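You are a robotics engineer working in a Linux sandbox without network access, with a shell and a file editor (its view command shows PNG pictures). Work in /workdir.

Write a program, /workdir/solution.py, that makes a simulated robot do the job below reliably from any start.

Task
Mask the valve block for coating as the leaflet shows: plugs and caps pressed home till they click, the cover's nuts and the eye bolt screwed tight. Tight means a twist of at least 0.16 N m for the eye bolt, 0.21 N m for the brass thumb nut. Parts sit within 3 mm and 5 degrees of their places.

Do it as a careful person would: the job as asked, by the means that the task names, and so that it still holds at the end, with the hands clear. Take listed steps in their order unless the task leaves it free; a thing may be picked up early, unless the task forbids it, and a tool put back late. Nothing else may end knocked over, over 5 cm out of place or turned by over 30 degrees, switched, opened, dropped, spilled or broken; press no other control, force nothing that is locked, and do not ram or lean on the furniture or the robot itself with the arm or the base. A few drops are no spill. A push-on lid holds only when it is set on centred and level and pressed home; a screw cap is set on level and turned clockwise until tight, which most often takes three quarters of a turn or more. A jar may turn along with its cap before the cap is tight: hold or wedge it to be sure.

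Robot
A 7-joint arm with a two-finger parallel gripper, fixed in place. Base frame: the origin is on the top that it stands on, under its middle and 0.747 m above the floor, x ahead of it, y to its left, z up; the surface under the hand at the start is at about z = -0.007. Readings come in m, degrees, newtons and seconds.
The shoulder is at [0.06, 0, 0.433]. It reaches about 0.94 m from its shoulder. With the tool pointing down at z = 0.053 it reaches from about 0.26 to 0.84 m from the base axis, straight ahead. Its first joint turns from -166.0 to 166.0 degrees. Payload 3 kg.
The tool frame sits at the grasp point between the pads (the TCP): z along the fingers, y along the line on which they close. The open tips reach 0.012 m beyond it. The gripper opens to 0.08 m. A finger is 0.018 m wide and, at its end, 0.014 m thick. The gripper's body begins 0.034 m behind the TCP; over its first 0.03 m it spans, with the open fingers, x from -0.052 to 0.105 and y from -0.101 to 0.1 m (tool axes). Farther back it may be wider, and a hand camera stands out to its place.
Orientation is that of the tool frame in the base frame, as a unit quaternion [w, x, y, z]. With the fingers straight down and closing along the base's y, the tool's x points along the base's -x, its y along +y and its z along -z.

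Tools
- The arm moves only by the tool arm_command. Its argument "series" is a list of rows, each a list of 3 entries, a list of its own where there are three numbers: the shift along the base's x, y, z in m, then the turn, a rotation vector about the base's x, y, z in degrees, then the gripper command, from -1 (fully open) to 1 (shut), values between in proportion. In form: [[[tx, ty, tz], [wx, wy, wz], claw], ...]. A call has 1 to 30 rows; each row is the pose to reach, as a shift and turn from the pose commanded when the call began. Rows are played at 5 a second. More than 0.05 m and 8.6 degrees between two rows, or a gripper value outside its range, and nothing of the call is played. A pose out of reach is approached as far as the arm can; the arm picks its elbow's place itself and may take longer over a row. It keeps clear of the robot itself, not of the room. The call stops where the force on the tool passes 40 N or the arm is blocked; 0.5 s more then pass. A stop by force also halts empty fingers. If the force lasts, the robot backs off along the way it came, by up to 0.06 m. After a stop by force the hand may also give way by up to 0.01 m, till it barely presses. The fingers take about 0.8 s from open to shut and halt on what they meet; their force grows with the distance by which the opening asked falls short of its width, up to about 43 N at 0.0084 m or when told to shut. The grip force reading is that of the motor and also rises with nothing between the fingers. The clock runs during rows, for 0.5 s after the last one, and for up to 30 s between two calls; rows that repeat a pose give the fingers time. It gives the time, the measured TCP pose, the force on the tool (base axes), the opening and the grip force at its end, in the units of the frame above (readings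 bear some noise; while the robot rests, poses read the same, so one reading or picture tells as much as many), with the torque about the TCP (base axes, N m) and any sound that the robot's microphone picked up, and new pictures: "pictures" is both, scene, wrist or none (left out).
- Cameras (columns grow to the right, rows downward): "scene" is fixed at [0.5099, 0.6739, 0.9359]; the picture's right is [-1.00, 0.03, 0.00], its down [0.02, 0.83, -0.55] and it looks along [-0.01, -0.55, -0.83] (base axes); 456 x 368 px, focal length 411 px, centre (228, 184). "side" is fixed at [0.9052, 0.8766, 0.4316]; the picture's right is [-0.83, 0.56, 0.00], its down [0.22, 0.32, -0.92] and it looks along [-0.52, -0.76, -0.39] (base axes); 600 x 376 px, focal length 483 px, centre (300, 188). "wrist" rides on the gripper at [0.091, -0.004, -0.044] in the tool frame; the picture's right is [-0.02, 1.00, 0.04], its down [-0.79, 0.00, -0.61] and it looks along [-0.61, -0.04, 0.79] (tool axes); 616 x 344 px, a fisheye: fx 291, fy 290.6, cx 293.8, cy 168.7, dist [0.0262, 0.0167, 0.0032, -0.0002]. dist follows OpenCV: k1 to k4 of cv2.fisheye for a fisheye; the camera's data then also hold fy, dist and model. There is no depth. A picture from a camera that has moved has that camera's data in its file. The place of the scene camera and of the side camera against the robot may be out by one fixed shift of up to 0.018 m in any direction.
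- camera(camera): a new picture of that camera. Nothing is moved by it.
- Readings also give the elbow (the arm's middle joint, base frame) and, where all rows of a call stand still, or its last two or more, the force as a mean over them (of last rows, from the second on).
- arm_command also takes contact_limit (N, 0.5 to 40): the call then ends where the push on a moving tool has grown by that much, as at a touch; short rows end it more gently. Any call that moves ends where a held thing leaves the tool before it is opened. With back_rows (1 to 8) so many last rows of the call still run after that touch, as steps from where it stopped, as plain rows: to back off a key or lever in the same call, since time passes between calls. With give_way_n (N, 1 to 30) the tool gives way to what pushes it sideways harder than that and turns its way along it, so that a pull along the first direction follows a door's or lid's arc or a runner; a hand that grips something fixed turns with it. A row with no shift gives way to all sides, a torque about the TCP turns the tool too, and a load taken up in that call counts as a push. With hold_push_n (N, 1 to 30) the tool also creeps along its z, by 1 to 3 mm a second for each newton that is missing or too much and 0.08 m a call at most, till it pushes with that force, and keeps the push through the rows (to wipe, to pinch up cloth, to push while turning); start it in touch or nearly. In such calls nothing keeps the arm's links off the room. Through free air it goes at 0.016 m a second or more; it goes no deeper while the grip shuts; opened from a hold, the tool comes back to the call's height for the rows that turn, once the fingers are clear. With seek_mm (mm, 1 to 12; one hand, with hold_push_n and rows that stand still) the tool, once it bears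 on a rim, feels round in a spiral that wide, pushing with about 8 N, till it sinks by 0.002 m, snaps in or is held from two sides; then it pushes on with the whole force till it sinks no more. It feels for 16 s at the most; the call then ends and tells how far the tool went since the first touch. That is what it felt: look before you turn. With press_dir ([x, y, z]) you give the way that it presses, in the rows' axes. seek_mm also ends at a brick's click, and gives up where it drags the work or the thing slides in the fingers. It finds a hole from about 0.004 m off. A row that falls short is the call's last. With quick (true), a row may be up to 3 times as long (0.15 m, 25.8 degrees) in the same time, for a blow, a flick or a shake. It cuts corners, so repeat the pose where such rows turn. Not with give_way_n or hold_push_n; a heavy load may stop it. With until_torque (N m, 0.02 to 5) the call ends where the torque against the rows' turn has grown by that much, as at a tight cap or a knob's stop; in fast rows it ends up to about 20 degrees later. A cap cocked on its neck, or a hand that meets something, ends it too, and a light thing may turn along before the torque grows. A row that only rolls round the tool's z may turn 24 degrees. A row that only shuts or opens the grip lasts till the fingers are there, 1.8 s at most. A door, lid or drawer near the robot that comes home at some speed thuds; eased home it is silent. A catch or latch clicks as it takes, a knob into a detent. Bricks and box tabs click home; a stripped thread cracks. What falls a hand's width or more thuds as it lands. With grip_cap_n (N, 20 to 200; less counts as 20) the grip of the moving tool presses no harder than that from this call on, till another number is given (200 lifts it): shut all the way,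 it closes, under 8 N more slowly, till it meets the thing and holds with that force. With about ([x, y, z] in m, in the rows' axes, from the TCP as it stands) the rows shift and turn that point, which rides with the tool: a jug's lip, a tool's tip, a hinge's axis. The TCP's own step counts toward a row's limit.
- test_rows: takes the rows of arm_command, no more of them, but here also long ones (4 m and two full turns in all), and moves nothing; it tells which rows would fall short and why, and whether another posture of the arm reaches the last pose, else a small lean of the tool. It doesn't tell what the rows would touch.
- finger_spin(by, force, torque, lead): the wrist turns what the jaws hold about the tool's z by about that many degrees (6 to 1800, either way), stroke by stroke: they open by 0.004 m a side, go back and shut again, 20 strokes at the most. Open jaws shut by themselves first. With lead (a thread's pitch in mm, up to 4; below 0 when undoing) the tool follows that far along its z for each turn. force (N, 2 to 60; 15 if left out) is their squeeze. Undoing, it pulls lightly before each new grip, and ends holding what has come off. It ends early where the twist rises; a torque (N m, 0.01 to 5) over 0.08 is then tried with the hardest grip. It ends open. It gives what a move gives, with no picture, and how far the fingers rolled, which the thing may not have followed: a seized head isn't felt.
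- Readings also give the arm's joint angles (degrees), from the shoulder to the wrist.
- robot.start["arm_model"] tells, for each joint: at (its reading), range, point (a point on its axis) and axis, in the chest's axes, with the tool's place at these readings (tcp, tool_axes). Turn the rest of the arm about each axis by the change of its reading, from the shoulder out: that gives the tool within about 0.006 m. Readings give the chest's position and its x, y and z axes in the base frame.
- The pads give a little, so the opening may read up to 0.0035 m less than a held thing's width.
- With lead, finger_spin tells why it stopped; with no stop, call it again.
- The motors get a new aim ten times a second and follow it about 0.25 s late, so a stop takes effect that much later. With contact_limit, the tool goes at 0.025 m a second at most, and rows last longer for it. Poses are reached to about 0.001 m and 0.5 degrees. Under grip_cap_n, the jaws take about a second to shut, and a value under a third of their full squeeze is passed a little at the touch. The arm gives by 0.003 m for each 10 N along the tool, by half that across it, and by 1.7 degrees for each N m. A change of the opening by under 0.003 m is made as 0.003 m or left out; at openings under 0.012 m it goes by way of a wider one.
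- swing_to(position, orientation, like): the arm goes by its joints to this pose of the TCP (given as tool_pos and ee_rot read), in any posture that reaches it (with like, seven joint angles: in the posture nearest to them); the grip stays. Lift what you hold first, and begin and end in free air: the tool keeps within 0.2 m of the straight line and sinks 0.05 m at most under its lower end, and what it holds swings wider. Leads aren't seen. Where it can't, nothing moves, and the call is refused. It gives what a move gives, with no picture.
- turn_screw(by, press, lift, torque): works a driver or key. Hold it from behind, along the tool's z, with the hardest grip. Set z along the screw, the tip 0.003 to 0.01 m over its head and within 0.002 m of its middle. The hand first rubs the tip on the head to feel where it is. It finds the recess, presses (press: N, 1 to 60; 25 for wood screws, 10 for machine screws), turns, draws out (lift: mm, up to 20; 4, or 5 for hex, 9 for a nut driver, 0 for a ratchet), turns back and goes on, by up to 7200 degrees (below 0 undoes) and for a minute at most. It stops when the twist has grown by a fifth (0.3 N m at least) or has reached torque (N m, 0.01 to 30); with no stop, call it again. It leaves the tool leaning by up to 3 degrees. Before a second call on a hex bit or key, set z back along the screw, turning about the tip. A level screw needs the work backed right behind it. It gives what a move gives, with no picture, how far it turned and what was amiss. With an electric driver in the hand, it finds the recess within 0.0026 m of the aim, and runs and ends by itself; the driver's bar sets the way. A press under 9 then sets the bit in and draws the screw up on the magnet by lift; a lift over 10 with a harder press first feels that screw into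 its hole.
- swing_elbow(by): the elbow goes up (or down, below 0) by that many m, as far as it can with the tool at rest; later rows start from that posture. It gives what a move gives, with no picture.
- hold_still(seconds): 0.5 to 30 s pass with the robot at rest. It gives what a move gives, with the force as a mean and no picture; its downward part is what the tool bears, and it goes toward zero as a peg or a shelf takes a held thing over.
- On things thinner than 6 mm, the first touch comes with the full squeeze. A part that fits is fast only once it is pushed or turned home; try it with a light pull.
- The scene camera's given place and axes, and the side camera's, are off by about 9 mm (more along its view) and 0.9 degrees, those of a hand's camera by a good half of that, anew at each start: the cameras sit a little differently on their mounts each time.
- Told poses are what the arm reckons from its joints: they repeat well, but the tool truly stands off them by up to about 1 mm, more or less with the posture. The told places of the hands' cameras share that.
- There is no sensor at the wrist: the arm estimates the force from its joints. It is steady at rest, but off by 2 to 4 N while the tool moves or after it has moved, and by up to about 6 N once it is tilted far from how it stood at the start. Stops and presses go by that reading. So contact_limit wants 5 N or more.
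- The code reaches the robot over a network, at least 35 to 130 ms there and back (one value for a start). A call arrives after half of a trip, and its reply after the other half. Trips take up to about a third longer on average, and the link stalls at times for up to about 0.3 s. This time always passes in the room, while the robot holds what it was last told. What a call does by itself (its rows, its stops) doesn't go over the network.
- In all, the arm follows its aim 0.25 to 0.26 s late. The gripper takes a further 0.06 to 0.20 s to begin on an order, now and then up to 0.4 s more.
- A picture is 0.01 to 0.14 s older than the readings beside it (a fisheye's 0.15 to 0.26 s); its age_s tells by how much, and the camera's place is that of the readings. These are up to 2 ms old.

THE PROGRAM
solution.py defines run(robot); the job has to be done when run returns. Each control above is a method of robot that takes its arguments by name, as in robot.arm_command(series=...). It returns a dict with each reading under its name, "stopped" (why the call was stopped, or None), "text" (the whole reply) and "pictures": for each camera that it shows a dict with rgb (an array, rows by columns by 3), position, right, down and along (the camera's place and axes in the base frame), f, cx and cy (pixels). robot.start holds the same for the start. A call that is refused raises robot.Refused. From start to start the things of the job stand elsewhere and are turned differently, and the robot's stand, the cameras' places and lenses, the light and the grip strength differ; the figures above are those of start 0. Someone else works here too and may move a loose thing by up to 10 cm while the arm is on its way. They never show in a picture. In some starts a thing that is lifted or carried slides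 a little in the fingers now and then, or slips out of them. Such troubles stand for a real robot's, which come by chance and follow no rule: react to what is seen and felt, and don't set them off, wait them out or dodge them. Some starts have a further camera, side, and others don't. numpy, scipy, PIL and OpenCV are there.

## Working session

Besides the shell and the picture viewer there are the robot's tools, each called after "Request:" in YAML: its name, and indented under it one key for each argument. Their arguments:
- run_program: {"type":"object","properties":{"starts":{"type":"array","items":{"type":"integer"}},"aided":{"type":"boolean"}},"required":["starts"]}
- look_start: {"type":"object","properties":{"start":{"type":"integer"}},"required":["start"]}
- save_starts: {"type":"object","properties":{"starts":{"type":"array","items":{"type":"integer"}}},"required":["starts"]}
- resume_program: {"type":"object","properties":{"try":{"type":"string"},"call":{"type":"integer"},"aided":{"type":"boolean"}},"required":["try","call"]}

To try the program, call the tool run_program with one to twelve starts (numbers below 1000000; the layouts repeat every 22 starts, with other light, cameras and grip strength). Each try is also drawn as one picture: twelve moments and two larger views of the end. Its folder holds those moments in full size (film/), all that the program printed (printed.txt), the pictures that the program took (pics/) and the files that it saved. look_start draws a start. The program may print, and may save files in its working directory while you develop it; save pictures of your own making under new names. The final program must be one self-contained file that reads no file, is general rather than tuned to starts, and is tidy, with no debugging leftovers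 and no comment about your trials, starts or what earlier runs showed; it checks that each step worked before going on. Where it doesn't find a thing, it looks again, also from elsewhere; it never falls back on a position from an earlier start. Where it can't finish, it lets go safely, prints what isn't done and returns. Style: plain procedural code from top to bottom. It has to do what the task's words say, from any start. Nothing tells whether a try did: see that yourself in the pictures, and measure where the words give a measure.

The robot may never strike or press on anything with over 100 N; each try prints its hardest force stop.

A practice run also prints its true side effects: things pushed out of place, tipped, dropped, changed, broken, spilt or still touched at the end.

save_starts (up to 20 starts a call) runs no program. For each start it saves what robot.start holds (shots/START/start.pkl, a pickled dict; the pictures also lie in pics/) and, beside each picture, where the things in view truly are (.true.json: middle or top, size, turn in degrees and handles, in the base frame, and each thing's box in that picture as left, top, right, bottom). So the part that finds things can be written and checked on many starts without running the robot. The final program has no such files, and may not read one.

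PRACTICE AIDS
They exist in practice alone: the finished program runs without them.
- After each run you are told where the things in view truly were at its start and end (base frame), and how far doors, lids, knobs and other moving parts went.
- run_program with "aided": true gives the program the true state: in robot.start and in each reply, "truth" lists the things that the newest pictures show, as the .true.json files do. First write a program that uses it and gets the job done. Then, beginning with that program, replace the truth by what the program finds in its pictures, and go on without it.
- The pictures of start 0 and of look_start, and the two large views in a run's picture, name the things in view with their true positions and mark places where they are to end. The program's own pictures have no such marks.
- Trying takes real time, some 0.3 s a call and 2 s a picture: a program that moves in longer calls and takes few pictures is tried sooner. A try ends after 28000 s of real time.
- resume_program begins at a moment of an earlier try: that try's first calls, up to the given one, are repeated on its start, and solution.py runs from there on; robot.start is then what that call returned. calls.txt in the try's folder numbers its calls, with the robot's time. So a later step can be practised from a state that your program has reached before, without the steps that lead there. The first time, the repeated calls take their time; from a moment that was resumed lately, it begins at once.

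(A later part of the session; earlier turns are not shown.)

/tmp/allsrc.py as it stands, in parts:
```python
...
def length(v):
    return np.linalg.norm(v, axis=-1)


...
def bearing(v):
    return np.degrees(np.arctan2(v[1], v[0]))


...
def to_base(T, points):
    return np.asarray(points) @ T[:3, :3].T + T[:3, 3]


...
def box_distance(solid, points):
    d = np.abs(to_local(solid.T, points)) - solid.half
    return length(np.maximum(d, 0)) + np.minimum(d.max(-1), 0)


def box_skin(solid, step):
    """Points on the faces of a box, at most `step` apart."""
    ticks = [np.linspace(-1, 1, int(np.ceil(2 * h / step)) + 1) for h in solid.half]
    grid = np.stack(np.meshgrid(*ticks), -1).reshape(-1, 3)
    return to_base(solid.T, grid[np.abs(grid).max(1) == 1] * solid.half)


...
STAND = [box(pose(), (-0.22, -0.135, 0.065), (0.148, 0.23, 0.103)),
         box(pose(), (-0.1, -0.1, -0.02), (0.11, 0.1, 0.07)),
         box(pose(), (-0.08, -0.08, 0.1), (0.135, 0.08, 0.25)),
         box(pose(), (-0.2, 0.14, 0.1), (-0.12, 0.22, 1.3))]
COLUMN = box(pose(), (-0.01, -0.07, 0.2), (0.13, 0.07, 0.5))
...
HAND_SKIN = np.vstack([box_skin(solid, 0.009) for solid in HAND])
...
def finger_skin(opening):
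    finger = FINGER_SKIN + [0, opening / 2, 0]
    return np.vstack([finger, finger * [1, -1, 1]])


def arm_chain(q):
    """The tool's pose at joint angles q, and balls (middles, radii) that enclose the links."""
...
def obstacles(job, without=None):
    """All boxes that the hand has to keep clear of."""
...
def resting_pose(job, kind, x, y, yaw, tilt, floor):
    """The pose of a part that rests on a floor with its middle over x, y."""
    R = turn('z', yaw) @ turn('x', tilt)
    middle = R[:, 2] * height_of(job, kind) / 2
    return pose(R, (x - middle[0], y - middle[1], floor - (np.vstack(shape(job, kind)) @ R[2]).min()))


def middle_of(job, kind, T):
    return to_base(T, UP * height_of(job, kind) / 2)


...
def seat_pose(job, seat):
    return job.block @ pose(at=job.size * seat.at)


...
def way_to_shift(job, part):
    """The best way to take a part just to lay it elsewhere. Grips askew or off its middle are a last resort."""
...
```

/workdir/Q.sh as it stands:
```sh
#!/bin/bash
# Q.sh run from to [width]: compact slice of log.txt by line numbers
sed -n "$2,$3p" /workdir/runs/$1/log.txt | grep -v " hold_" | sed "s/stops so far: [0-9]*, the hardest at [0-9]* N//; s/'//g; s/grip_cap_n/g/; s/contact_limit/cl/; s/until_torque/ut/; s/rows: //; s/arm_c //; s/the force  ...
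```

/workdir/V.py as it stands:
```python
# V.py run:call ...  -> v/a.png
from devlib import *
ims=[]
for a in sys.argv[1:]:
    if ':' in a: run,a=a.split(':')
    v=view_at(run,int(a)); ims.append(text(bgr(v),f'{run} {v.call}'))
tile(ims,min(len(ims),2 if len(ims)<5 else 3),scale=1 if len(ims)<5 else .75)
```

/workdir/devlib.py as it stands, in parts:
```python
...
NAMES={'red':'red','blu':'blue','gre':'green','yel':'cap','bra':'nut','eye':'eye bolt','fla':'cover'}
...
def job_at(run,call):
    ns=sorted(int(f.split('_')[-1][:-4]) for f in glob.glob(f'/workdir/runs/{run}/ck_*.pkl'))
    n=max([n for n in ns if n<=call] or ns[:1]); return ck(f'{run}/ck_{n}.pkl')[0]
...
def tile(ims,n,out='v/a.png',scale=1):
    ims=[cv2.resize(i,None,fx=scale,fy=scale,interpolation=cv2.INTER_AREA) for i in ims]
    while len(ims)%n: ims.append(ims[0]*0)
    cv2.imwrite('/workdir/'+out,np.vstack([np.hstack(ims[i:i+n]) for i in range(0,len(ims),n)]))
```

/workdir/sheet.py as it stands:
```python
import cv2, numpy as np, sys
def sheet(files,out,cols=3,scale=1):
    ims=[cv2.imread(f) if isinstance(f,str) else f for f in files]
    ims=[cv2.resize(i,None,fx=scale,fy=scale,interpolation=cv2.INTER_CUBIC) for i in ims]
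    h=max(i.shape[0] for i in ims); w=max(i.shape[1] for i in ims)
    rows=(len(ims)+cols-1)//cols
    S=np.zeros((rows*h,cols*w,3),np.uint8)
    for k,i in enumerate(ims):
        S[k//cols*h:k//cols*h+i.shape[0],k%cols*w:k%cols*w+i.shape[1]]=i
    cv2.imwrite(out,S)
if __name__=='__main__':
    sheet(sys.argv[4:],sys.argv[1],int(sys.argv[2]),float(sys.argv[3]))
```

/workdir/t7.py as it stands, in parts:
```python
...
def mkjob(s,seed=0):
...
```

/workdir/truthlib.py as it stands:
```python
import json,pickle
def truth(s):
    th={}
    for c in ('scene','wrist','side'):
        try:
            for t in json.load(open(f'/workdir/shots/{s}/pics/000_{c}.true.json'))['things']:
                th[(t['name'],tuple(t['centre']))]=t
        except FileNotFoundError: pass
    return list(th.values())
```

```bash
cd /workdir && bash Q.sh 044_start116 328 345 180; bash Q.sh 044_start116 440 460 180;  bash Q.sh 044_start120 862 890 200
```

```text
387 603.3 swing {q: [15 38 8 135 36 45 12] dq: 0 err: .1} [.3561 .203 .0528] F [.6 1.0 .5] M .22 o .027 .0
# refit .98 [ .3 -.4 -1.3]
390 606.8 {cl: 10 (9 [.2 -.7 -40.0] 1.3 .33)} [.3558 .2026 .0128] F [-1.4 3.1 3.7] M .36 o .027 .0
391 608.5 {g: 20 (2 [0 0 0] .0 1.0)} [.3561 .2024 .0128] F [.8 2.1 .1] M .37 o .01 18.2
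392 609.9 {(4 [.0 .0 40.0] .0 1.0)} [.3561 .2022 .0532] F [1.0 .7 -1.1] M .21 o .0096 18.1
393 611.6 swing {q: [10 23 3 132 30 57 16] dq: 0 err: .5} [.4475 .1597 .165] F [-.1 1.7 -.3] M .17 o .0096 18.2
394 614.5 swing {q: [-3 38 2 113 29 70 -73] dq: 0 err: .7} [.5278 .0698 .1342] F [-.4 2.4 -.7] M .22 o .0096 18.2
395 617.3 swing {q: [-16 52 0 94 27 83 -162] dq: 0 err: .3} [.5637 -.0538 .0959] F [.4 2.3 .2] M .22 o .0096 18.2
396 618.8 {cl: 10 (5 [.0 .0 -23.3] .0 1.0)} [.5642 -.0538 .0723] F [1.5 3.0 1.3] M .35 o .01 19.3
397 621.2 {cl: 8 (9 [.0 .0 -16.7] .0 1.0)} [.5637 -.0531 .0562] F [-.2 1.5 3.6] M .33 o .0104 19.4
398 622.3 {g: 200 (2 [0 0 0] .0 .52)} [.5637 -.0535 .0559] F [.3 1.9 .5] M .38 o .0192 .0
399 623.6 {(4 [.0 .0 40.0] .0 .52)} [.5638 -.0539 .0957] F [.9 2.0 -.3] M .19 o .0192 .0
# set_in None
400 626.0 swing {q: [-3 30 -2 115 3 26 -158] dq: 1 err: .6} [.6964 -.0567 .2076] F [.2 .1 -.3] M -.1 o .0192 .0
401 627.4 swing {q: [-2 30 -2 134 5 15 -159] dq: 0 err: .7} [.5567 -.0456 .1079] F [1.0 1.1 -.5] M .07 o .0192 .0
402 628.5 {g: 200 (2 [0 0 0] .0 1.0)} [.5574 -.0455 .1079] F [1.3 .7 -.7] M .06 o .0 23.7
# TROUBLE in check_standing the green is not seen to stand in its place
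405 630.4 {(1 [.0 .0 2.0] .0 1.0)} [.5576 -.0456 .1101] F [.1 .8 -.5] M -.01 o .0 23.6
513 782.6 {(1 [0 0 0] .0 .66)} [.3511 .21 .0165] F [.8 2.3 1.2] M -.06 o .0137 1.5
514 783.8 {g: 200 (2 [0 0 0] .0 .48)} [.3511 .21 .0165] F [1.0 2.2 .7] M -.06 o .0207 .0
515 784.9 {g: 200 (2 [0 0 0] .0 .67)} [.3512 .2102 .0174] F [.8 1.7 .2] M -.08 o .0126 4.2
516 785.6 {(1 [0 0 0] .0 .67)} [.3511 .2102 .0173] F [.7 1.5 -.1] M -.08 o .0126 4.1
517 786.8 {g: 200 (2 [0 0 0] .0 .48)} [.3511 .2102 .0172] F [.6 1.5 .0] M -.08 o .0207 .1
518 787.9 {g: 200 (2 [0 0 0] .0 .66)} [.3511 .2101 .0172] F [.7 1.9 .3] M -.08 o .0141 1.2
519 788.7 {(1 [0 0 0] .0 .66)} [.3511 .2101 .0172] F [.6 1.7 .1] M -.08 o .0141 1.0
520 789.8 {g: 200 (2 [0 0 0] .0 .48)} [.351 .2101 .0171] F [.7 1.6 .2] M -.08 o .0211 .1
521 791.1 {g: 200 (2 [0 0 0] .0 .66)} [.351 .2101 .0171] F [.9 1.5 .4] M -.08 o .0129 3.7
522 791.9 {(1 [0 0 0] .0 .66)} [.351 .2101 .0171] F [.9 1.7 .3] M -.08 o .0129 3.6
523 793.2 {(4 [.0 .0 40.0] .0 .66)} [.3512 .2096 .0566] F [.2 1.0 -1.0] M .04 o .0129 3.6
524 794.4 swing {q: [35 29 -3 149 -14 -2 -168] dq: 1 err: .5} [.4026 .2399 .0869] F [-.2 .7 .4] M .0 o .0129 3.8
525 796.2 swing {q: [17 31 -10 137 23 13 -153] dq: 3 err: .9} [.5354 .0258 .0979] F [1.3 1.7 -1.3] M -.01 o .0129 4.0
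# cap_slide -.5 .0129 3.5 call 527
528 798.6 {cl: 10 (4 [.0 .0 -19.2] .0 .66)} [.5347 .026 .0781] F [-.2 .8 -.2] M .18 o .0129 4.1
529 800.8 {(7 [.0 .0 -13.0] .0 .66)} [.5359 .0254 .07] F [-2.4 -.4 -.2] M .15 o .0141 7.7  stopped in row 7: the force on the tool passed its limit at 40 N (the readings are from a
# cap_slide 3.5 .0144 4.5 call 531
# TROUBLE in set_in the cap does not go onto its stud
532 803.1 {(3 [.0 .0 33.7] .0 .66)} [.5365 .0261 .1046] F [-.1 .4 -.6] M -.01 o .0144 4.3 
533 805.6 swing {q: [35 29 -2 150 -8 -3 -153] dq: 3 err: .5} [.4032 .2355 .0871] F [.3 .1 1.1] M .11 o .0144 3.8 
# block_by_holes 3 [ .87 -.74] .28
# checkpoint 850
# ===== nut 850 1397.3 00:48
851 1399.8 swing {q: [30 22 14 121 22 74 30] dq: 0 err: .9} [.3294 .3663 .239] F [1.5 -1.5 -.3] M .03 o .0345 .0 
852 1401.6 swing {q: [-4 32 -9 159 17 31 -12] dq: 0 err: .6} [.2309 -.0596 .0549] F [.6 -1.6 -.9] M .11 o .0345 .0 
# likeliest 1 nut .9 tilt 0 [.162 -.035 .001]
855 1405.3 swing {q: [0 38 -3 146 -10 57 -24] dq: 0 err: .5} [.2324 -.0406 .0668] F [2.3 -2.8 -.9] M -.27 o .0345 .1 
# likeliest 2 nut .91 tilt 0 [.163 -.036 .001]
# by_its_holes [-.1  .2]
# way_to_shift
858 1408.2 {g: 200 (2 [0 0 0] .0 .13)} [.2325 -.0406 .0668] F [2.2 -2.8 -.9] M -.27 o .0345 .1 
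REFUSED swing_to {} it found no way there; nothing moved
# TROUBLE in pick the robot refused swing_to: it found no way there; nothing moved
859 1409.4 {(3 [.0 .0 33.9] .0 .13)} [.2319 -.0406 .1013] F [1.0 -2.3 -1.0] M -.23 o .0345 .1 
860 1412.4 swing {q: [25 25 10 125 32 62 30] dq: 0 err: .9} [.383 .3356 .1935] F [.0 -2.1 .2] M -.1 o .0345 .0 
861 1414.1 swing {q: [23 33 7 119 30 60 27] dq: 0 err: .3} [.4374 .3063 .1482] F [1.4 -1.0 .6] M .12 o .0345 .0 
# block_by_holes 2 None
864 1416.5 swing {q: [24 26 8 112 17 77 24] dq: 1 err: 1.0} [.4422 .3127 .2378] F [2.3 -1.7 -.5] M -.15 o .0345 .1 
# block_by_holes 3 [-.29 -.25] .07
867 1419.4 swing {q: [30 22 14 122 23 74 29] dq: 0 err: .7} [.3282 .367 .2394] F [1.4 -2.1 .6] M -.03 o .0345 .2 
868 1421.4 swing {q: [-4 32 -9 159 17 31 -12] dq: 0 err: .5} [.229 -.0605 .0537] F [2.0 -1.0 -1.0] M .11 o .0345 .1 
# likeliest 1 nut .89 tilt 0 [.163 -.036 .001]
871 1424.5 swing {q: [24 41 -20 146 7 57 -38] dq: 1 err: .6} [.2324 -.0403 .0674] F [1.4 -1.8 .5] M -.18 o .0345 .0 
```

```bash
cd /workdir && python3 V.py 044_start116:403 527 531 044_start121:349 && grep -n "passed its limit" runs/044_start1*/log.txt | cut -c1-260
```

```text
runs/044_start116/log.txt:455:529 800.8 arm_c {'rows': (7, [0.0, 0.0, -13.0], 0.0, 0.66)} [0.5359, 0.0254, 0.07] F [-2.4, -0.4, -0.2] M 0.15 o 0.0141 7.7 stops so far: 1, the hardest at 40 N stopped in row 7: the force on the tool passed its limit at 40 N (the
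runs/044_start116/log.txt:484:556 836.0 arm_c {'contact_limit': 10, 'rows': (9, [-0.7, 0.7, -40.0], 0.6, 0.43)} [0.4116, -0.1318, 0.0104] F [-0.1, -0.1, -0.7] M 0.09 o 0.0237 0.0 stops so far: 2, the hardest at 40 N stopped in row 9: the force on the tool pass
runs/044_start120/log.txt:113:150 225.3 arm_c {'contact_limit': 28, 'rows': (16, [0.0, 0.0, -15.0], 0.0, 1.0)} [0.3854, 0.2428, 0.0644] F [-0.3, -2.5, 5.6] M 0.12 o 0.0081 11.1 heard: snap stops so far: 1, the hardest at 40 N stopped in row 12: the force on th
runs/044_start120/log.txt:827:818 1323.9 finge {'by': 35, 'force': 60, 'torque': 0.21, 'lead': 1.25} [0.3996, 0.4476, 0.0651] F [-0.4, -1.2, 1.6] M 0.05 o 0.0249 26.8 stops so far: 2, the hardest at 40 N stopped: the force on the tool passed its limit at 40 N 
runs/044_start120/log.txt:830:820 1327.0 arm_c {'grip_cap_n': 200, 'rows': (2, [0, 0, 0], 0.0, 1.0)} [0.4, 0.4473, 0.0649] F [-0.7, 0.1, -0.6] M 0.02 o 0.0249 26.7 stops so far: 3, the hardest at 40 N stopped in row 2: the force on the tool passed its limit at
runs/044_start120/log.txt:842:831 1362.4 finge {'by': 35, 'force': 60, 'torque': 0.21, 'lead': 1.25} [0.3991, 0.447, 0.0652] F [1.5, 0.6, -0.2] M 0.13 o 0.0249 26.8 stops so far: 4, the hardest at 40 N stopped: the force on the tool passed its limit at 40 N (t
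```

View /workdir/v/a.png

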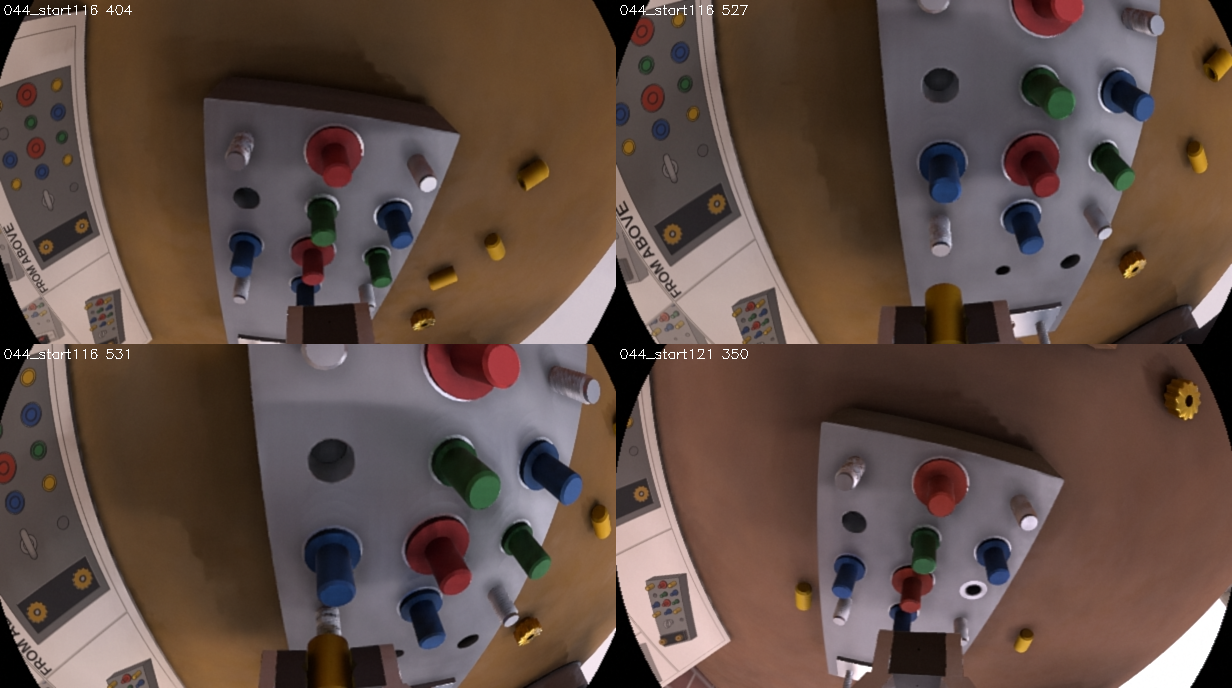

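```bash
cd /workdir; sed -n '455p;484p' runs/044_start116/log.txt; bash Q.sh 044_start116 575 592 170; sed -n '827p' runs/044_start120/log.txt; bash Q.sh 044_start120 820 858 150
```

```text
529 800.8 arm_c {'rows': (7, [0.0, 0.0, -13.0], 0.0, 0.66)} [0.5359, 0.0254, 0.07] F [-2.4, -0.4, -0.2] M 0.15 o 0.0141 7.7 stops so far: 1, the hardest at 40 N stopped in row 7: the force on the tool passed its limit at 40 N (the readings are from after the stop); the commanded pose is now the measured one
556 836.0 arm_c {'contact_limit': 10, 'rows': (9, [-0.7, 0.7, -40.0], 0.6, 0.43)} [0.4116, -0.1318, 0.0104] F [-0.1, -0.1, -0.7] M 0.09 o 0.0237 0.0 stops so far: 2, the hardest at 40 N stopped in row 9: the force on the tool passed its limit at 40 N (the readings are from after the stop); the commanded pose is now the measured one
640 950.8 {cl: 10 (9 [-.1 2.2 -40.0] .1 .23)} [.4705 -.1802 .0128] F [-.7 2.1 2.4] M .08 o .0311 .0 
641 952.5 {g: 20 (2 [0 0 0] .0 .71)} [.4705 -.1801 .0128] F [-.3 2.0 1.2] M .06 o .0129 4.3 
642 953.8 {(4 [.0 .0 40.0] .0 .71)} [.47 -.1805 .0528] F [-.2 .8 -1.7] M -.03 o .0129 4.7 
# righted 8 -52
643 955.9 swing {q: [-32 36 4 112 36 45 -149] dq: 1 err: .6} [.6008 -.2301 .1527] F [1.6 1.1 -.1] M .11 o .0129 4.4 
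644 958.4 swing {q: [-32 55 2 85 21 73 -71] dq: 0 err: .3} [.6045 -.2432 .0987] F [1.2 2.4 .5] M .23 o .0129 4.4 
645 961.0 swing {q: [-31 73 -1 58 7 100 6] dq: 0 err: .3} [.5512 -.2751 .0565] F [1.6 2.1 .2] M .38 o .0129 4.5 
646 963.8 {cl: 7 (11 [.0 .0 -40.0] .0 .71)} [.5513 -.2751 .0169] F [.2 1.7 -.6] M .29 o .0129 4.3 
647 964.9 {g: 200 (2 [0 0 0] .0 .45)} [.5512 -.275 .0168] F [.1 1.8 -.5] M .3 o .0218 .0 
648 966.3 {(4 [.0 .0 40.0] .0 .45)} [.5509 -.2748 .0565] F [-.2 2.5 -1.3] M .22 o .0218 .0 
649 967.3 swing {q: [-30 71 -2 57 7 91 6] dq: 0 err: 1.4} [.5939 -.3037 .0665] F [-.3 2.3 -1.0] M .38 o .0218 .1 
# likeliest 1 cap .9 tilt 180 [.547 -.272 .009]
652 971.8 swing {q: [-34 42 4 123 -9 -8 -2] dq: 3 err: 1.2} [.6003 -.2927 .1068] F [-.4 -.1 -.4] M .08 o .0218 .0 
653 972.7 swing {q: [-35 42 3 131 -10 -13 -3] dq: 3 err: .5} [.5466 -.2673 .0755] F [1.9 .3 -.1] M .12 o .0218 .0 
# likeliest 2 cap .94 tilt 180 [.547 -.271 .009]
# mouth_darkness .04 angle 121 call 655
818 1323.9 finge {'by': 35, 'force': 60, 'torque': 0.21, 'lead': 1.25} [0.3996, 0.4476, 0.0651] F [-0.4, -1.2, 1.6] M 0.05 o 0.0249 26.8 stops so far: 2, the hardest at 40 N stopped: the force on the tool passed its limit at 40 N (the readings are from after the stop); the commanded pose is now the measured one fingers rolled: 1.0 strokes: 1
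# bears_twist 2321 False
812 1308.5 {(1 [.1 .2 -.2] .1 .14)} [.4004 .4475 .0652] F [.5 -1.0 -1.0] M .05 o .0351 .0 
813 1310.7 {(8 [.0 .0 -.0] 167.6 .14)} [.4001 .4481 .0656] F [.4 -1.7 -.9] M .01 o .0351 .1 
814 1311.9 {g: 200 (2 [0 0 0] .0 1.0)} [.4002 .4479 .0655] F [.5 -1.4 -.8] M -.01 o .0255 26.5 
815 1313.7 {ut: .6 (6 [.0 .0 -.4] 120.0 1.0)} [.4004 .4477 .0652] F [-2.1 -3.8 4.2] M .17 o .0255 27.1 
816 1314.8 {g: 200 (2 [0 0 0] .0 .14)} [.4004 .4477 .0651] F [-.2 -1.0 -1.0] M .17 o .0342 .1 
817 1315.6 {(1 [.0 .0 .4] .1 .14)} [.4005 .4477 .0651] F [-.2 -1.0 -1.0] M .18 o .0342 .0 
818 1323.9 finge {by: 35 force: 60 torque: .21 lead: 1.25} [.3996 .4476 .0651] F [-.4 -1.2 1.6] M .05 o .0249 26.8  stopped: the force on the tool pas
# bears_twist 2441 False
819 1325.2 {(1 [.9 .1 -.0] .2 .14)} [.4005 .4478 .0651] F [.2 -.3 -.5] M .11 o .0351 .0 
820 1327.0 {g: 200 (2 [0 0 0] .0 1.0)} [.4 .4473 .0649] F [-.7 .1 -.6] M .02 o .0249 26.7  stopped in row 2: the force on the tool passed its limit at
821 1328.9 {ut: .6 (6 [.0 .0 -.4] 120.0 1.0)} [.4002 .4478 .0652] F [-.9 1.2 1.1] M .25 o .0255 27.2 
822 1330.3 {g: 200 (2 [0 0 0] .0 .14)} [.3998 .4472 .065] F [.6 -1.5 .5] M -.07 o .0345 .1 
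823 1331.0 {(1 [.5 .4 .6] .1 .14)} [.4007 .4475 .0647] F [.2 -1.5 .0] M -.05 o .0345 .0 
824 1344.0 finge {by: 35 force: 60 torque: .21 lead: 1.25} [.4008 .4481 .0652] F [1.1 -.4 -.2] M .01 o .0406 .1  fingers rolled: 1.0 strokes: 2 stoppe
# bears_twist 2561 True
825 1345.2 {(1 [-.3 -.4 -.1] .1 .14)} [.4003 .4478 .0651] F [1.0 -.5 .1] M .03 o .0345 .1 
826 1348.1 {(11 [.0 .0 -.0] 230.4 .14)} [.4004 .4476 .0652] F [-.1 -.3 -.5] M .07 o .0345 .0 
827 1349.3 {g: 200 (2 [0 0 0] .0 1.0)} [.3995 .4482 .0655] F [-3.5 .7 -.5] M -.09 o .0249 27.0 
828 1351.5 {ut: .6 (6 [.0 .0 -.4] 120.0 1.0)} [.3998 .4475 .0652] F [-2.1 -2.7 2.9] M .17 o .0258 26.9 
829 1353.5 {g: 200 (2 [0 0 0] .0 .14)} [.3998 .4475 .0652] F [.7 -.6 -.5] M .0 o .0345 .1 
830 1354.3 {(1 [.0 .0 .4] .1 .14)} [.3998 .4475 .0652] F [.7 -.6 -.5] M .0 o .0345 .0 
831 1362.4 finge {by: 35 force: 60 torque: .21 lead: 1.25} [.3991 .447 .0652] F [1.5 .6 -.2] M .13 o .0249 26.8  stopped: the force on the tool passed
# bears_twist 2681 False
832 1363.7 {(1 [1.4 .7 -.1] .1 .14)} [.4007 .4476 .0652] F [.8 -.7 -.7] M .06 o .0351 .1 
833 1365.7 {(7 [.0 .0 -.0] 153.6 .14)} [.4011 .4479 .0648] F [.2 -.6 .4] M .03 o .0351 .0 
834 1367.0 {g: 200 (2 [0 0 0] .0 1.0)} [.3996 .4478 .0645] F [-3.0 -1.5 .9] M -.02 o .0252 27.2 
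835 1369.6 {ut: .6 (6 [.0 .0 -.4] 120.0 1.0)} [.4018 .4462 .0643] F [-1.0 -6.8 5.3] M .15 o .0255 26.9 
836 1370.8 {g: 200 (2 [0 0 0] .0 .14)} [.401 .448 .0644] F [-.5 -.5 -.8] M .12 o .0342 .0 
837 1371.5 {(1 [.0 .0 .4] .0 .14)} [.401 .4478 .0654] F [-.2 -.8 -.6] M .03 o .0342 .0 
838 1384.0 finge {by: 35 force: 60 torque: .21 lead: 1.25} [.4005 .4466 .0653] F [.4 -.1 -.1] M .09 o .0389 .1  fingers rolled: 1.0 strokes: 2 stopped
# bears_twist 2801 True
839 1385.3 {(1 [.0 1.1 -.2] .2 .14)} [.4003 .4476 .0654] F [.1 -.3 .1] M .12 o .0351 .0 
840 1386.6 {g: 200 (2 [0 0 0] .0 1.0)} [.3997 .447 .0651] F [-3.0 -4.8 3.3] M .18 o .0249 27.3 
841 1388.9 {ut: .6 (6 [.0 .0 -.4] 120.0 1.0)} [.4003 .4478 .0653] F [-.2 .2 -1.4] M .39 o .0255 27.2 
842 1390.1 {g: 200 (2 [0 0 0] .0 .14)} [.4003 .4477 .0653] F [.6 -1.8 -1.5] M .13 o .0345 .0 
843 1391.4 {(4 [.0 .0 40.0] .0 .14)} [.4005 .4475 .1047] F [-.4 -.9 -.6] M .07 o .0345 .1 
844 1392.2 {(1 [.0 .0 2.0] .0 .14)} [.4003 .4473 .1067] F [-.8 -1.3 -.8] M .02 o .0345 .2 
845 1393.9 swing {q: [23 33 7 119 30 60 27] dq: 0 err: .8} [.4379 .3057 .1485] F [1.4 -1.7 -.8] M .04 o .0345 .0 
```

```bash
cd /workdir && bash Q.sh 044_start121 906 916 120; python3 V.py 044_start121:972 993 1002 1005
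```

```text
998 1681.6 {(3 [.0 .0 33.4] .0 1.0)} [.3954 .2329 .1037] F [.0 -1.4 -1.1] M .05 o .0 2.2
999 1683.5 swing {q: [32 24 7 126 -22 48 -24] dq: 1 err: .4} [.4627 .2865 .1773] F [-1.2 -1.9 1.7] M .06 o .0 1.5
# block_by_holes 3 [ .34 -.06] .04
1002 1686.0 swing {q: [33 27 7 129 -14 44 -8] dq: 1 err: .5} [.424 .2878 .1367] F [-.4 -1.4 1.8] M .1 o .0 1.6
# likeliest 1 eye bolt .04 tilt 0 [.396 .233 .053]
# TROUBLE in inspect no eye bolt is to be made out where one was seen
1005 1688.3 swing {q: [33 27 7 129 -14 44 -8] dq: 1 err: .3} [.4244 .2878 .137] F [-.3 -1.6 1.8] M .09 o .0 2.1
# likeliest 1 eye bolt .04 tilt 0 [.396 .233 .053]
# TROUBLE in inspect no eye bolt is to be made out where one was seen
1008 1690.9 swing {q: [32 22 12 119 -12 59 -9] dq: 0 err: .6} [.4468 .3412 .2286] F [-1.1 -2.5 1.4] M .02 o .0 2.4
1011 1693.8 swing {q: [37 9 3 111 0 80 0] dq: 1 err: .6} [.4567 .331 .3879] F [-.5 -1.1 .8] M .02 o .0 1.2
```

View /workdir/v/a.png

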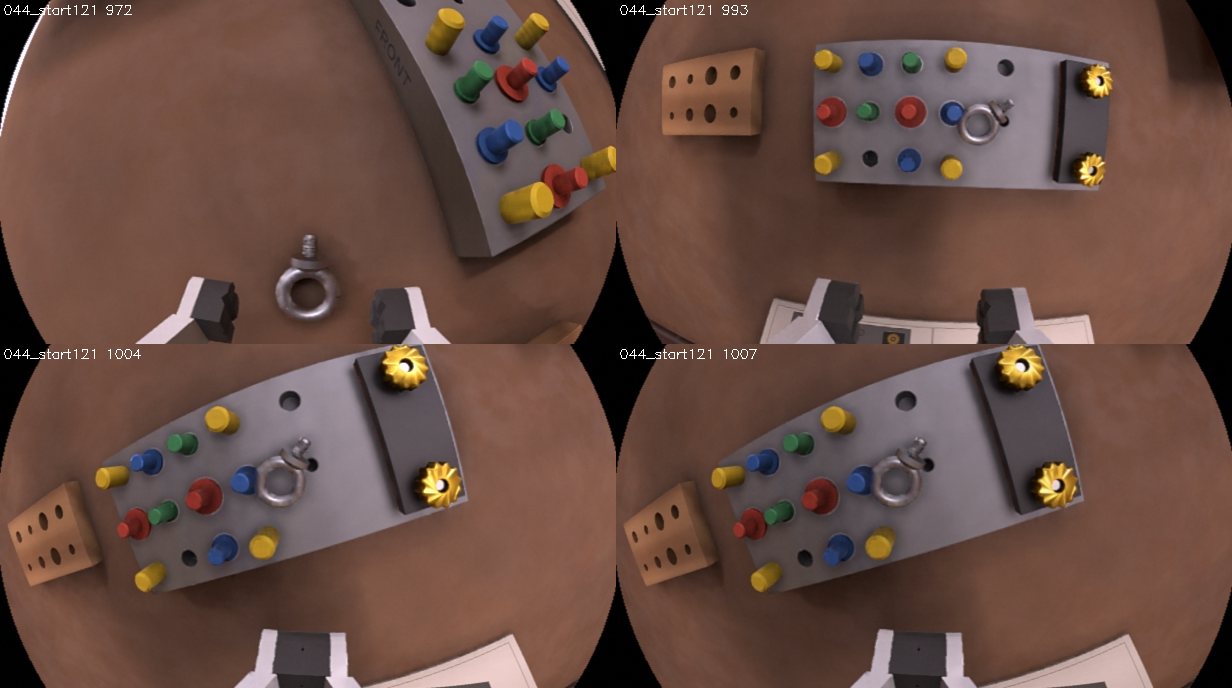

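```bash
cd /workdir
cat > t16.py <<'EOF'
from devlib import *
j=job_at('044_start120',850)
p=[p for p in j.parts if length(p.at[:2]-[.163,-.036])<.02][0]
p.kind='nut'; p.T=resting_pose(j,'nut',.163,-.036,0,0,j.bench); p.at=middle_of(j,'nut',p.T)
j.q=np.array([0,38,-3,146,-10,57,-24.])
w=way_to_shift(j,p)
print(w.T,w.q,j.limits.T)
for T in (w.T,w.above):
    body=to_base(T,np.vstack([HAND_SKIN,finger_skin(w.opening)]))
    print([round(1000*box_distance(s,body).min()) for s in STAND+[COLUMN]])
_,m,r=arm_chain(w.q)
print([np.round(1000*(box_distance(s,m)-r)).tolist() for s in STAND+[COLUMN]])
import truthlib
for s in range(22):
    print(s,[(t['name'][:3],np.round(t['centre'][:2],3).tolist()) for t in truth(s) if t['name'][:3] in NAMES and (box_distance(STAND[0],np.r_[t['centre'][:2],.08])<.04 or length(t['centre'][:2])>.875)])
EOF
python3 t16.py; sed -n 1,40p m3.py; grep -h REFUSED runs/04*/log.txt runs/03*/log.txt | sort | uniq -c
```

```text
[[-0.6018  0.     -0.7986  0.163 ]
 [-0.1387  0.9848  0.1045 -0.036 ]
 [ 0.7865  0.1736 -0.5927  0.0139]
 [ 0.      0.      0.      1.    ]] [ -6.899   36.3988  -4.0812 160.4138  -1.2724  36.8353 -15.    ] [[-164.  -99. -164.    6. -164.  -33. -209.]
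 [ 164.   99.  164.  174.  164.  179.  119.]]
[6, 38, 7, 312, 59]
[5, 38, 7, 307, 26]
[[445.0, 415.0, 348.0, 293.0, 237.0, 147.0, 128.0, 127.0, 164.0, 129.0, 95.0, 65.0], [488.0, 462.0, 395.0, 341.0, 287.0, 197.0, 179.0, 177.0, 212.0, 177.0, 142.0, 111.0], [312.0, 297.0, 236.0, 191.0, 152.0, 95.0, 78.0, 106.0, 157.0, 129.0, 101.0, 75.0], [351.0, 452.0, 435.0, 417.0, 405.0, 365.0, 370.0, 403.0, 453.0, 426.0, 399.0, 375.0], [113.0, 169.0, 148.0, 146.0, 140.0, 100.0, 83.0, 111.0, 162.0, 137.0, 115.0, 100.0]]
0 [('yel', [0.814, 0.333])]
1 [('yel', [0.065, 0.264])]
2 []
3 [('yel', [0.161, -0.08]), ('bra', [0.174, -0.119])]
4 [('yel', [0.155, 0.222])]
5 []
6 [('red', [0.841, -0.267]), ('bra', [0.868, -0.181])]
7 []
8 [('yel', [0.159, 0.201])]
9 [('bra', [0.85, 0.218])]
10 [('red', [0.171, 0.131]), ('yel', [0.176, 0.198]), ('bra', [0.163, -0.036])]
11 []
12 [('fla', [0.847, 0.283])]
13 [('blu', [-0.01, 0.255])]
14 [('blu', [0.889, 0.109]), ('yel', [0.884, 0.047])]
15 []
16 []
17 [('gre', [0.823, 0.337])]
18 [('gre', [0.846, 0.256])]
19 []
20 []
21 [('yel', [0.853, 0.234]), ('eye', [0.889, 0.073])]
def tn(job,part):
    t=truth_of(job,part.at) if job.robot.camera(camera='wrist') else None
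    return (t['name'][:5],t['centre'][2],t['yaw']) if t else None
def spin(job,part,**a):
    b=bearing(job.tool[:,0]); q=job.q; z=job.tool[:3,3]; t=job.time
    r=call(job,'finger_spin',**a); job.aim=job.tool
    print(a,'dt',round(job.time-t,1),'dbear',round(wrapped(b-bearing(job.tool[:,0])),1),'dq',(job.q-q).round(0),'dp',((job.tool[:3,3]-z)*1000).round(1),'o',job.opening,{k:r.get(k) for k in('fingers rolled','strokes','stopped','heard')},tn(job,part))
    return r
def run(robot):
    job,m=restore(robot,'042_start116/ck_730.pkl')
    part=find_part(job,'nut'); bring_to_seat(job,part)
    way=way_to_screw(job,part); print(way.room,way.sweep,way.q)
    travel(job, way.above, way.q); set_fingers(job, way.opening); approach(job, way.T)
    roll(job,-free_roll(job,way,job.q,0,-1)); start=job.aim
    def back(): roll(job,-((bearing(start[:,0])-bearing(job.aim[:,0])+20)%360-20),start[:3,3]-job.aim[:3,3])
    print(tn(job,part))
    r=spin(job,part,by=100,force=15,torque=.22,lead=1.25); print(r['text'][-300:]); back()
    for k in range(7):
        stroke(job,part,240,way.opening); back()
    print(tn(job,part)); checkpoint(job,part=part,way=way)
    for k in range(10):
        r=spin(job,part,by=110,force=15,torque=.08,lead=1.25); back()
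        if r['stopped']: break
    for tq in (.08,.12,.16,.2,.22,.25,.28,.32):
        spin(job,part,by=40,force=15,torque=tq,lead=1.25); back()
    for k in range(3):
        print(stroke(job,part,120,way.opening),tn(job,part)); back()
    for tq in (.22,.22,.22,.25,.25,.28):
        spin(job,part,by=40,force=15,torque=tq,lead=1.25); back()
      1 REFUSED arm_command {'rows': (4, [-4.9, 7.1, 0.2], 90.0, -0.05)} row 1 steps farther than a row can; nothing moved
     27 REFUSED swing_to {} it found no way there; nothing moved
```

```bash
cd /workdir && cat > t17.py <<'EOF'
from t7 import *
ims=[]
for s in (2,3,4,10,12,16):
    j=mkjob(s,0); im=np.full((440,500,3),255,np.uint8)
    P=lambda p:np.int32(np.c_[(np.reshape(p,(-1,3))[:,0]+.2)*430,(.62-np.reshape(p,(-1,3))[:,1])*430])
    for b in obstacles(j):
        cv2.polylines(im,[cv2.convexHull(P(box_skin(b,1)))],True,(0,0,0),1)
    for p in j.parts: cv2.putText(im,p.kind[:2],tuple(P(p.at)[0].tolist()),0,.4,(0,0,255),1)
    cv2.putText(im,str(s),(5,15),0,.5,(255,0,0),1); ims.append(im)
    print(s,j.block[:3,3],bearing(j.block[:,0]),j.size,[round(1000*box_distance(STAND[0],np.r_[seat_pose(j,x)[:2,3],.08])) for x in j.seats])
tile(ims,3)
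print([(t['name'][:3],t['yaw']) for t in truth(0)]); print([(t['name'][:3],t['yaw']) for t in truth(22)])
print([min(round(1000*box_distance(STAND[0],np.r_[seat_pose(j,x)[:2,3],.08])) for x in j.seats) for j in map(mkjob,range(22))])
EOF
python3 t17.py
```

```text
2 [ 0.4472 -0.1961  0.0323] -36.98269639719694 1.0004783265794992 [348, 410, 317, 364, 367, 379, 335, 336, 303, 424, 398, 221, 242, 202, 281]
3 [ 0.3599 -0.0907  0.0292] -86.40675990634178 1.0691284206594276 [215, 232, 213, 256, 181, 221, 174, 256, 169, 273, 192, 205, 243, 168, 214]
4 [0.3149 0.2212 0.0347] -43.60857904513139 0.9743888643181191 [200, 246, 176, 226, 197, 223, 173, 204, 149, 274, 219, 113, 146, 81, 149]
10 [0.4135 0.3506 0.0274] -103.35569525526762 0.9701179810203415 [266, 241, 284, 300, 218, 252, 235, 317, 253, 279, 203, 357, 380, 337, 313]
12 [0.5462 0.1291 0.036 ] 153.90265006290628 0.970529752930872 [358, 300, 387, 341, 346, 329, 374, 369, 404, 283, 318, 483, 468, 498, 422]
16 [0.2252 0.2836 0.0378] 43.46127144909883 1.0191174265446805 [141, 208, 107, 142, 182, 174, 150, 110, 120, 209, 215, 5, 11, 30, 64]
[('fla', -148.0), ('red', -105.0), ('red', -90.0), ('blu', -71.0), ('blu', 147.0), ('blu', 137.0), ('gre', -160.0), ('gre', -33.0), ('yel', -134.0), ('yel', 55.0), ('yel', 54.0), ('yel', 35.0), ('bra', 30.0), ('bra', 51.0), ('eye', 8.0), ('val', -120.0)]
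[('fla', -148.0), ('red', -105.0), ('red', -90.0), ('blu', -71.0), ('blu', 147.0), ('blu', 137.0), ('gre', -160.0), ('gre', -33.0), ('yel', -134.0), ('yel', 55.0), ('yel', 54.0), ('yel', 35.0), ('bra', 30.0), ('bra', 51.0), ('eye', 8.0), ('plu', -127.0)]
[315, 90, 202, 168, 81, 179, 257, 192, 144, 125, 203, 187, 283, 161, 237, 210, 5, 194, 139, 161, 216, 209]
```

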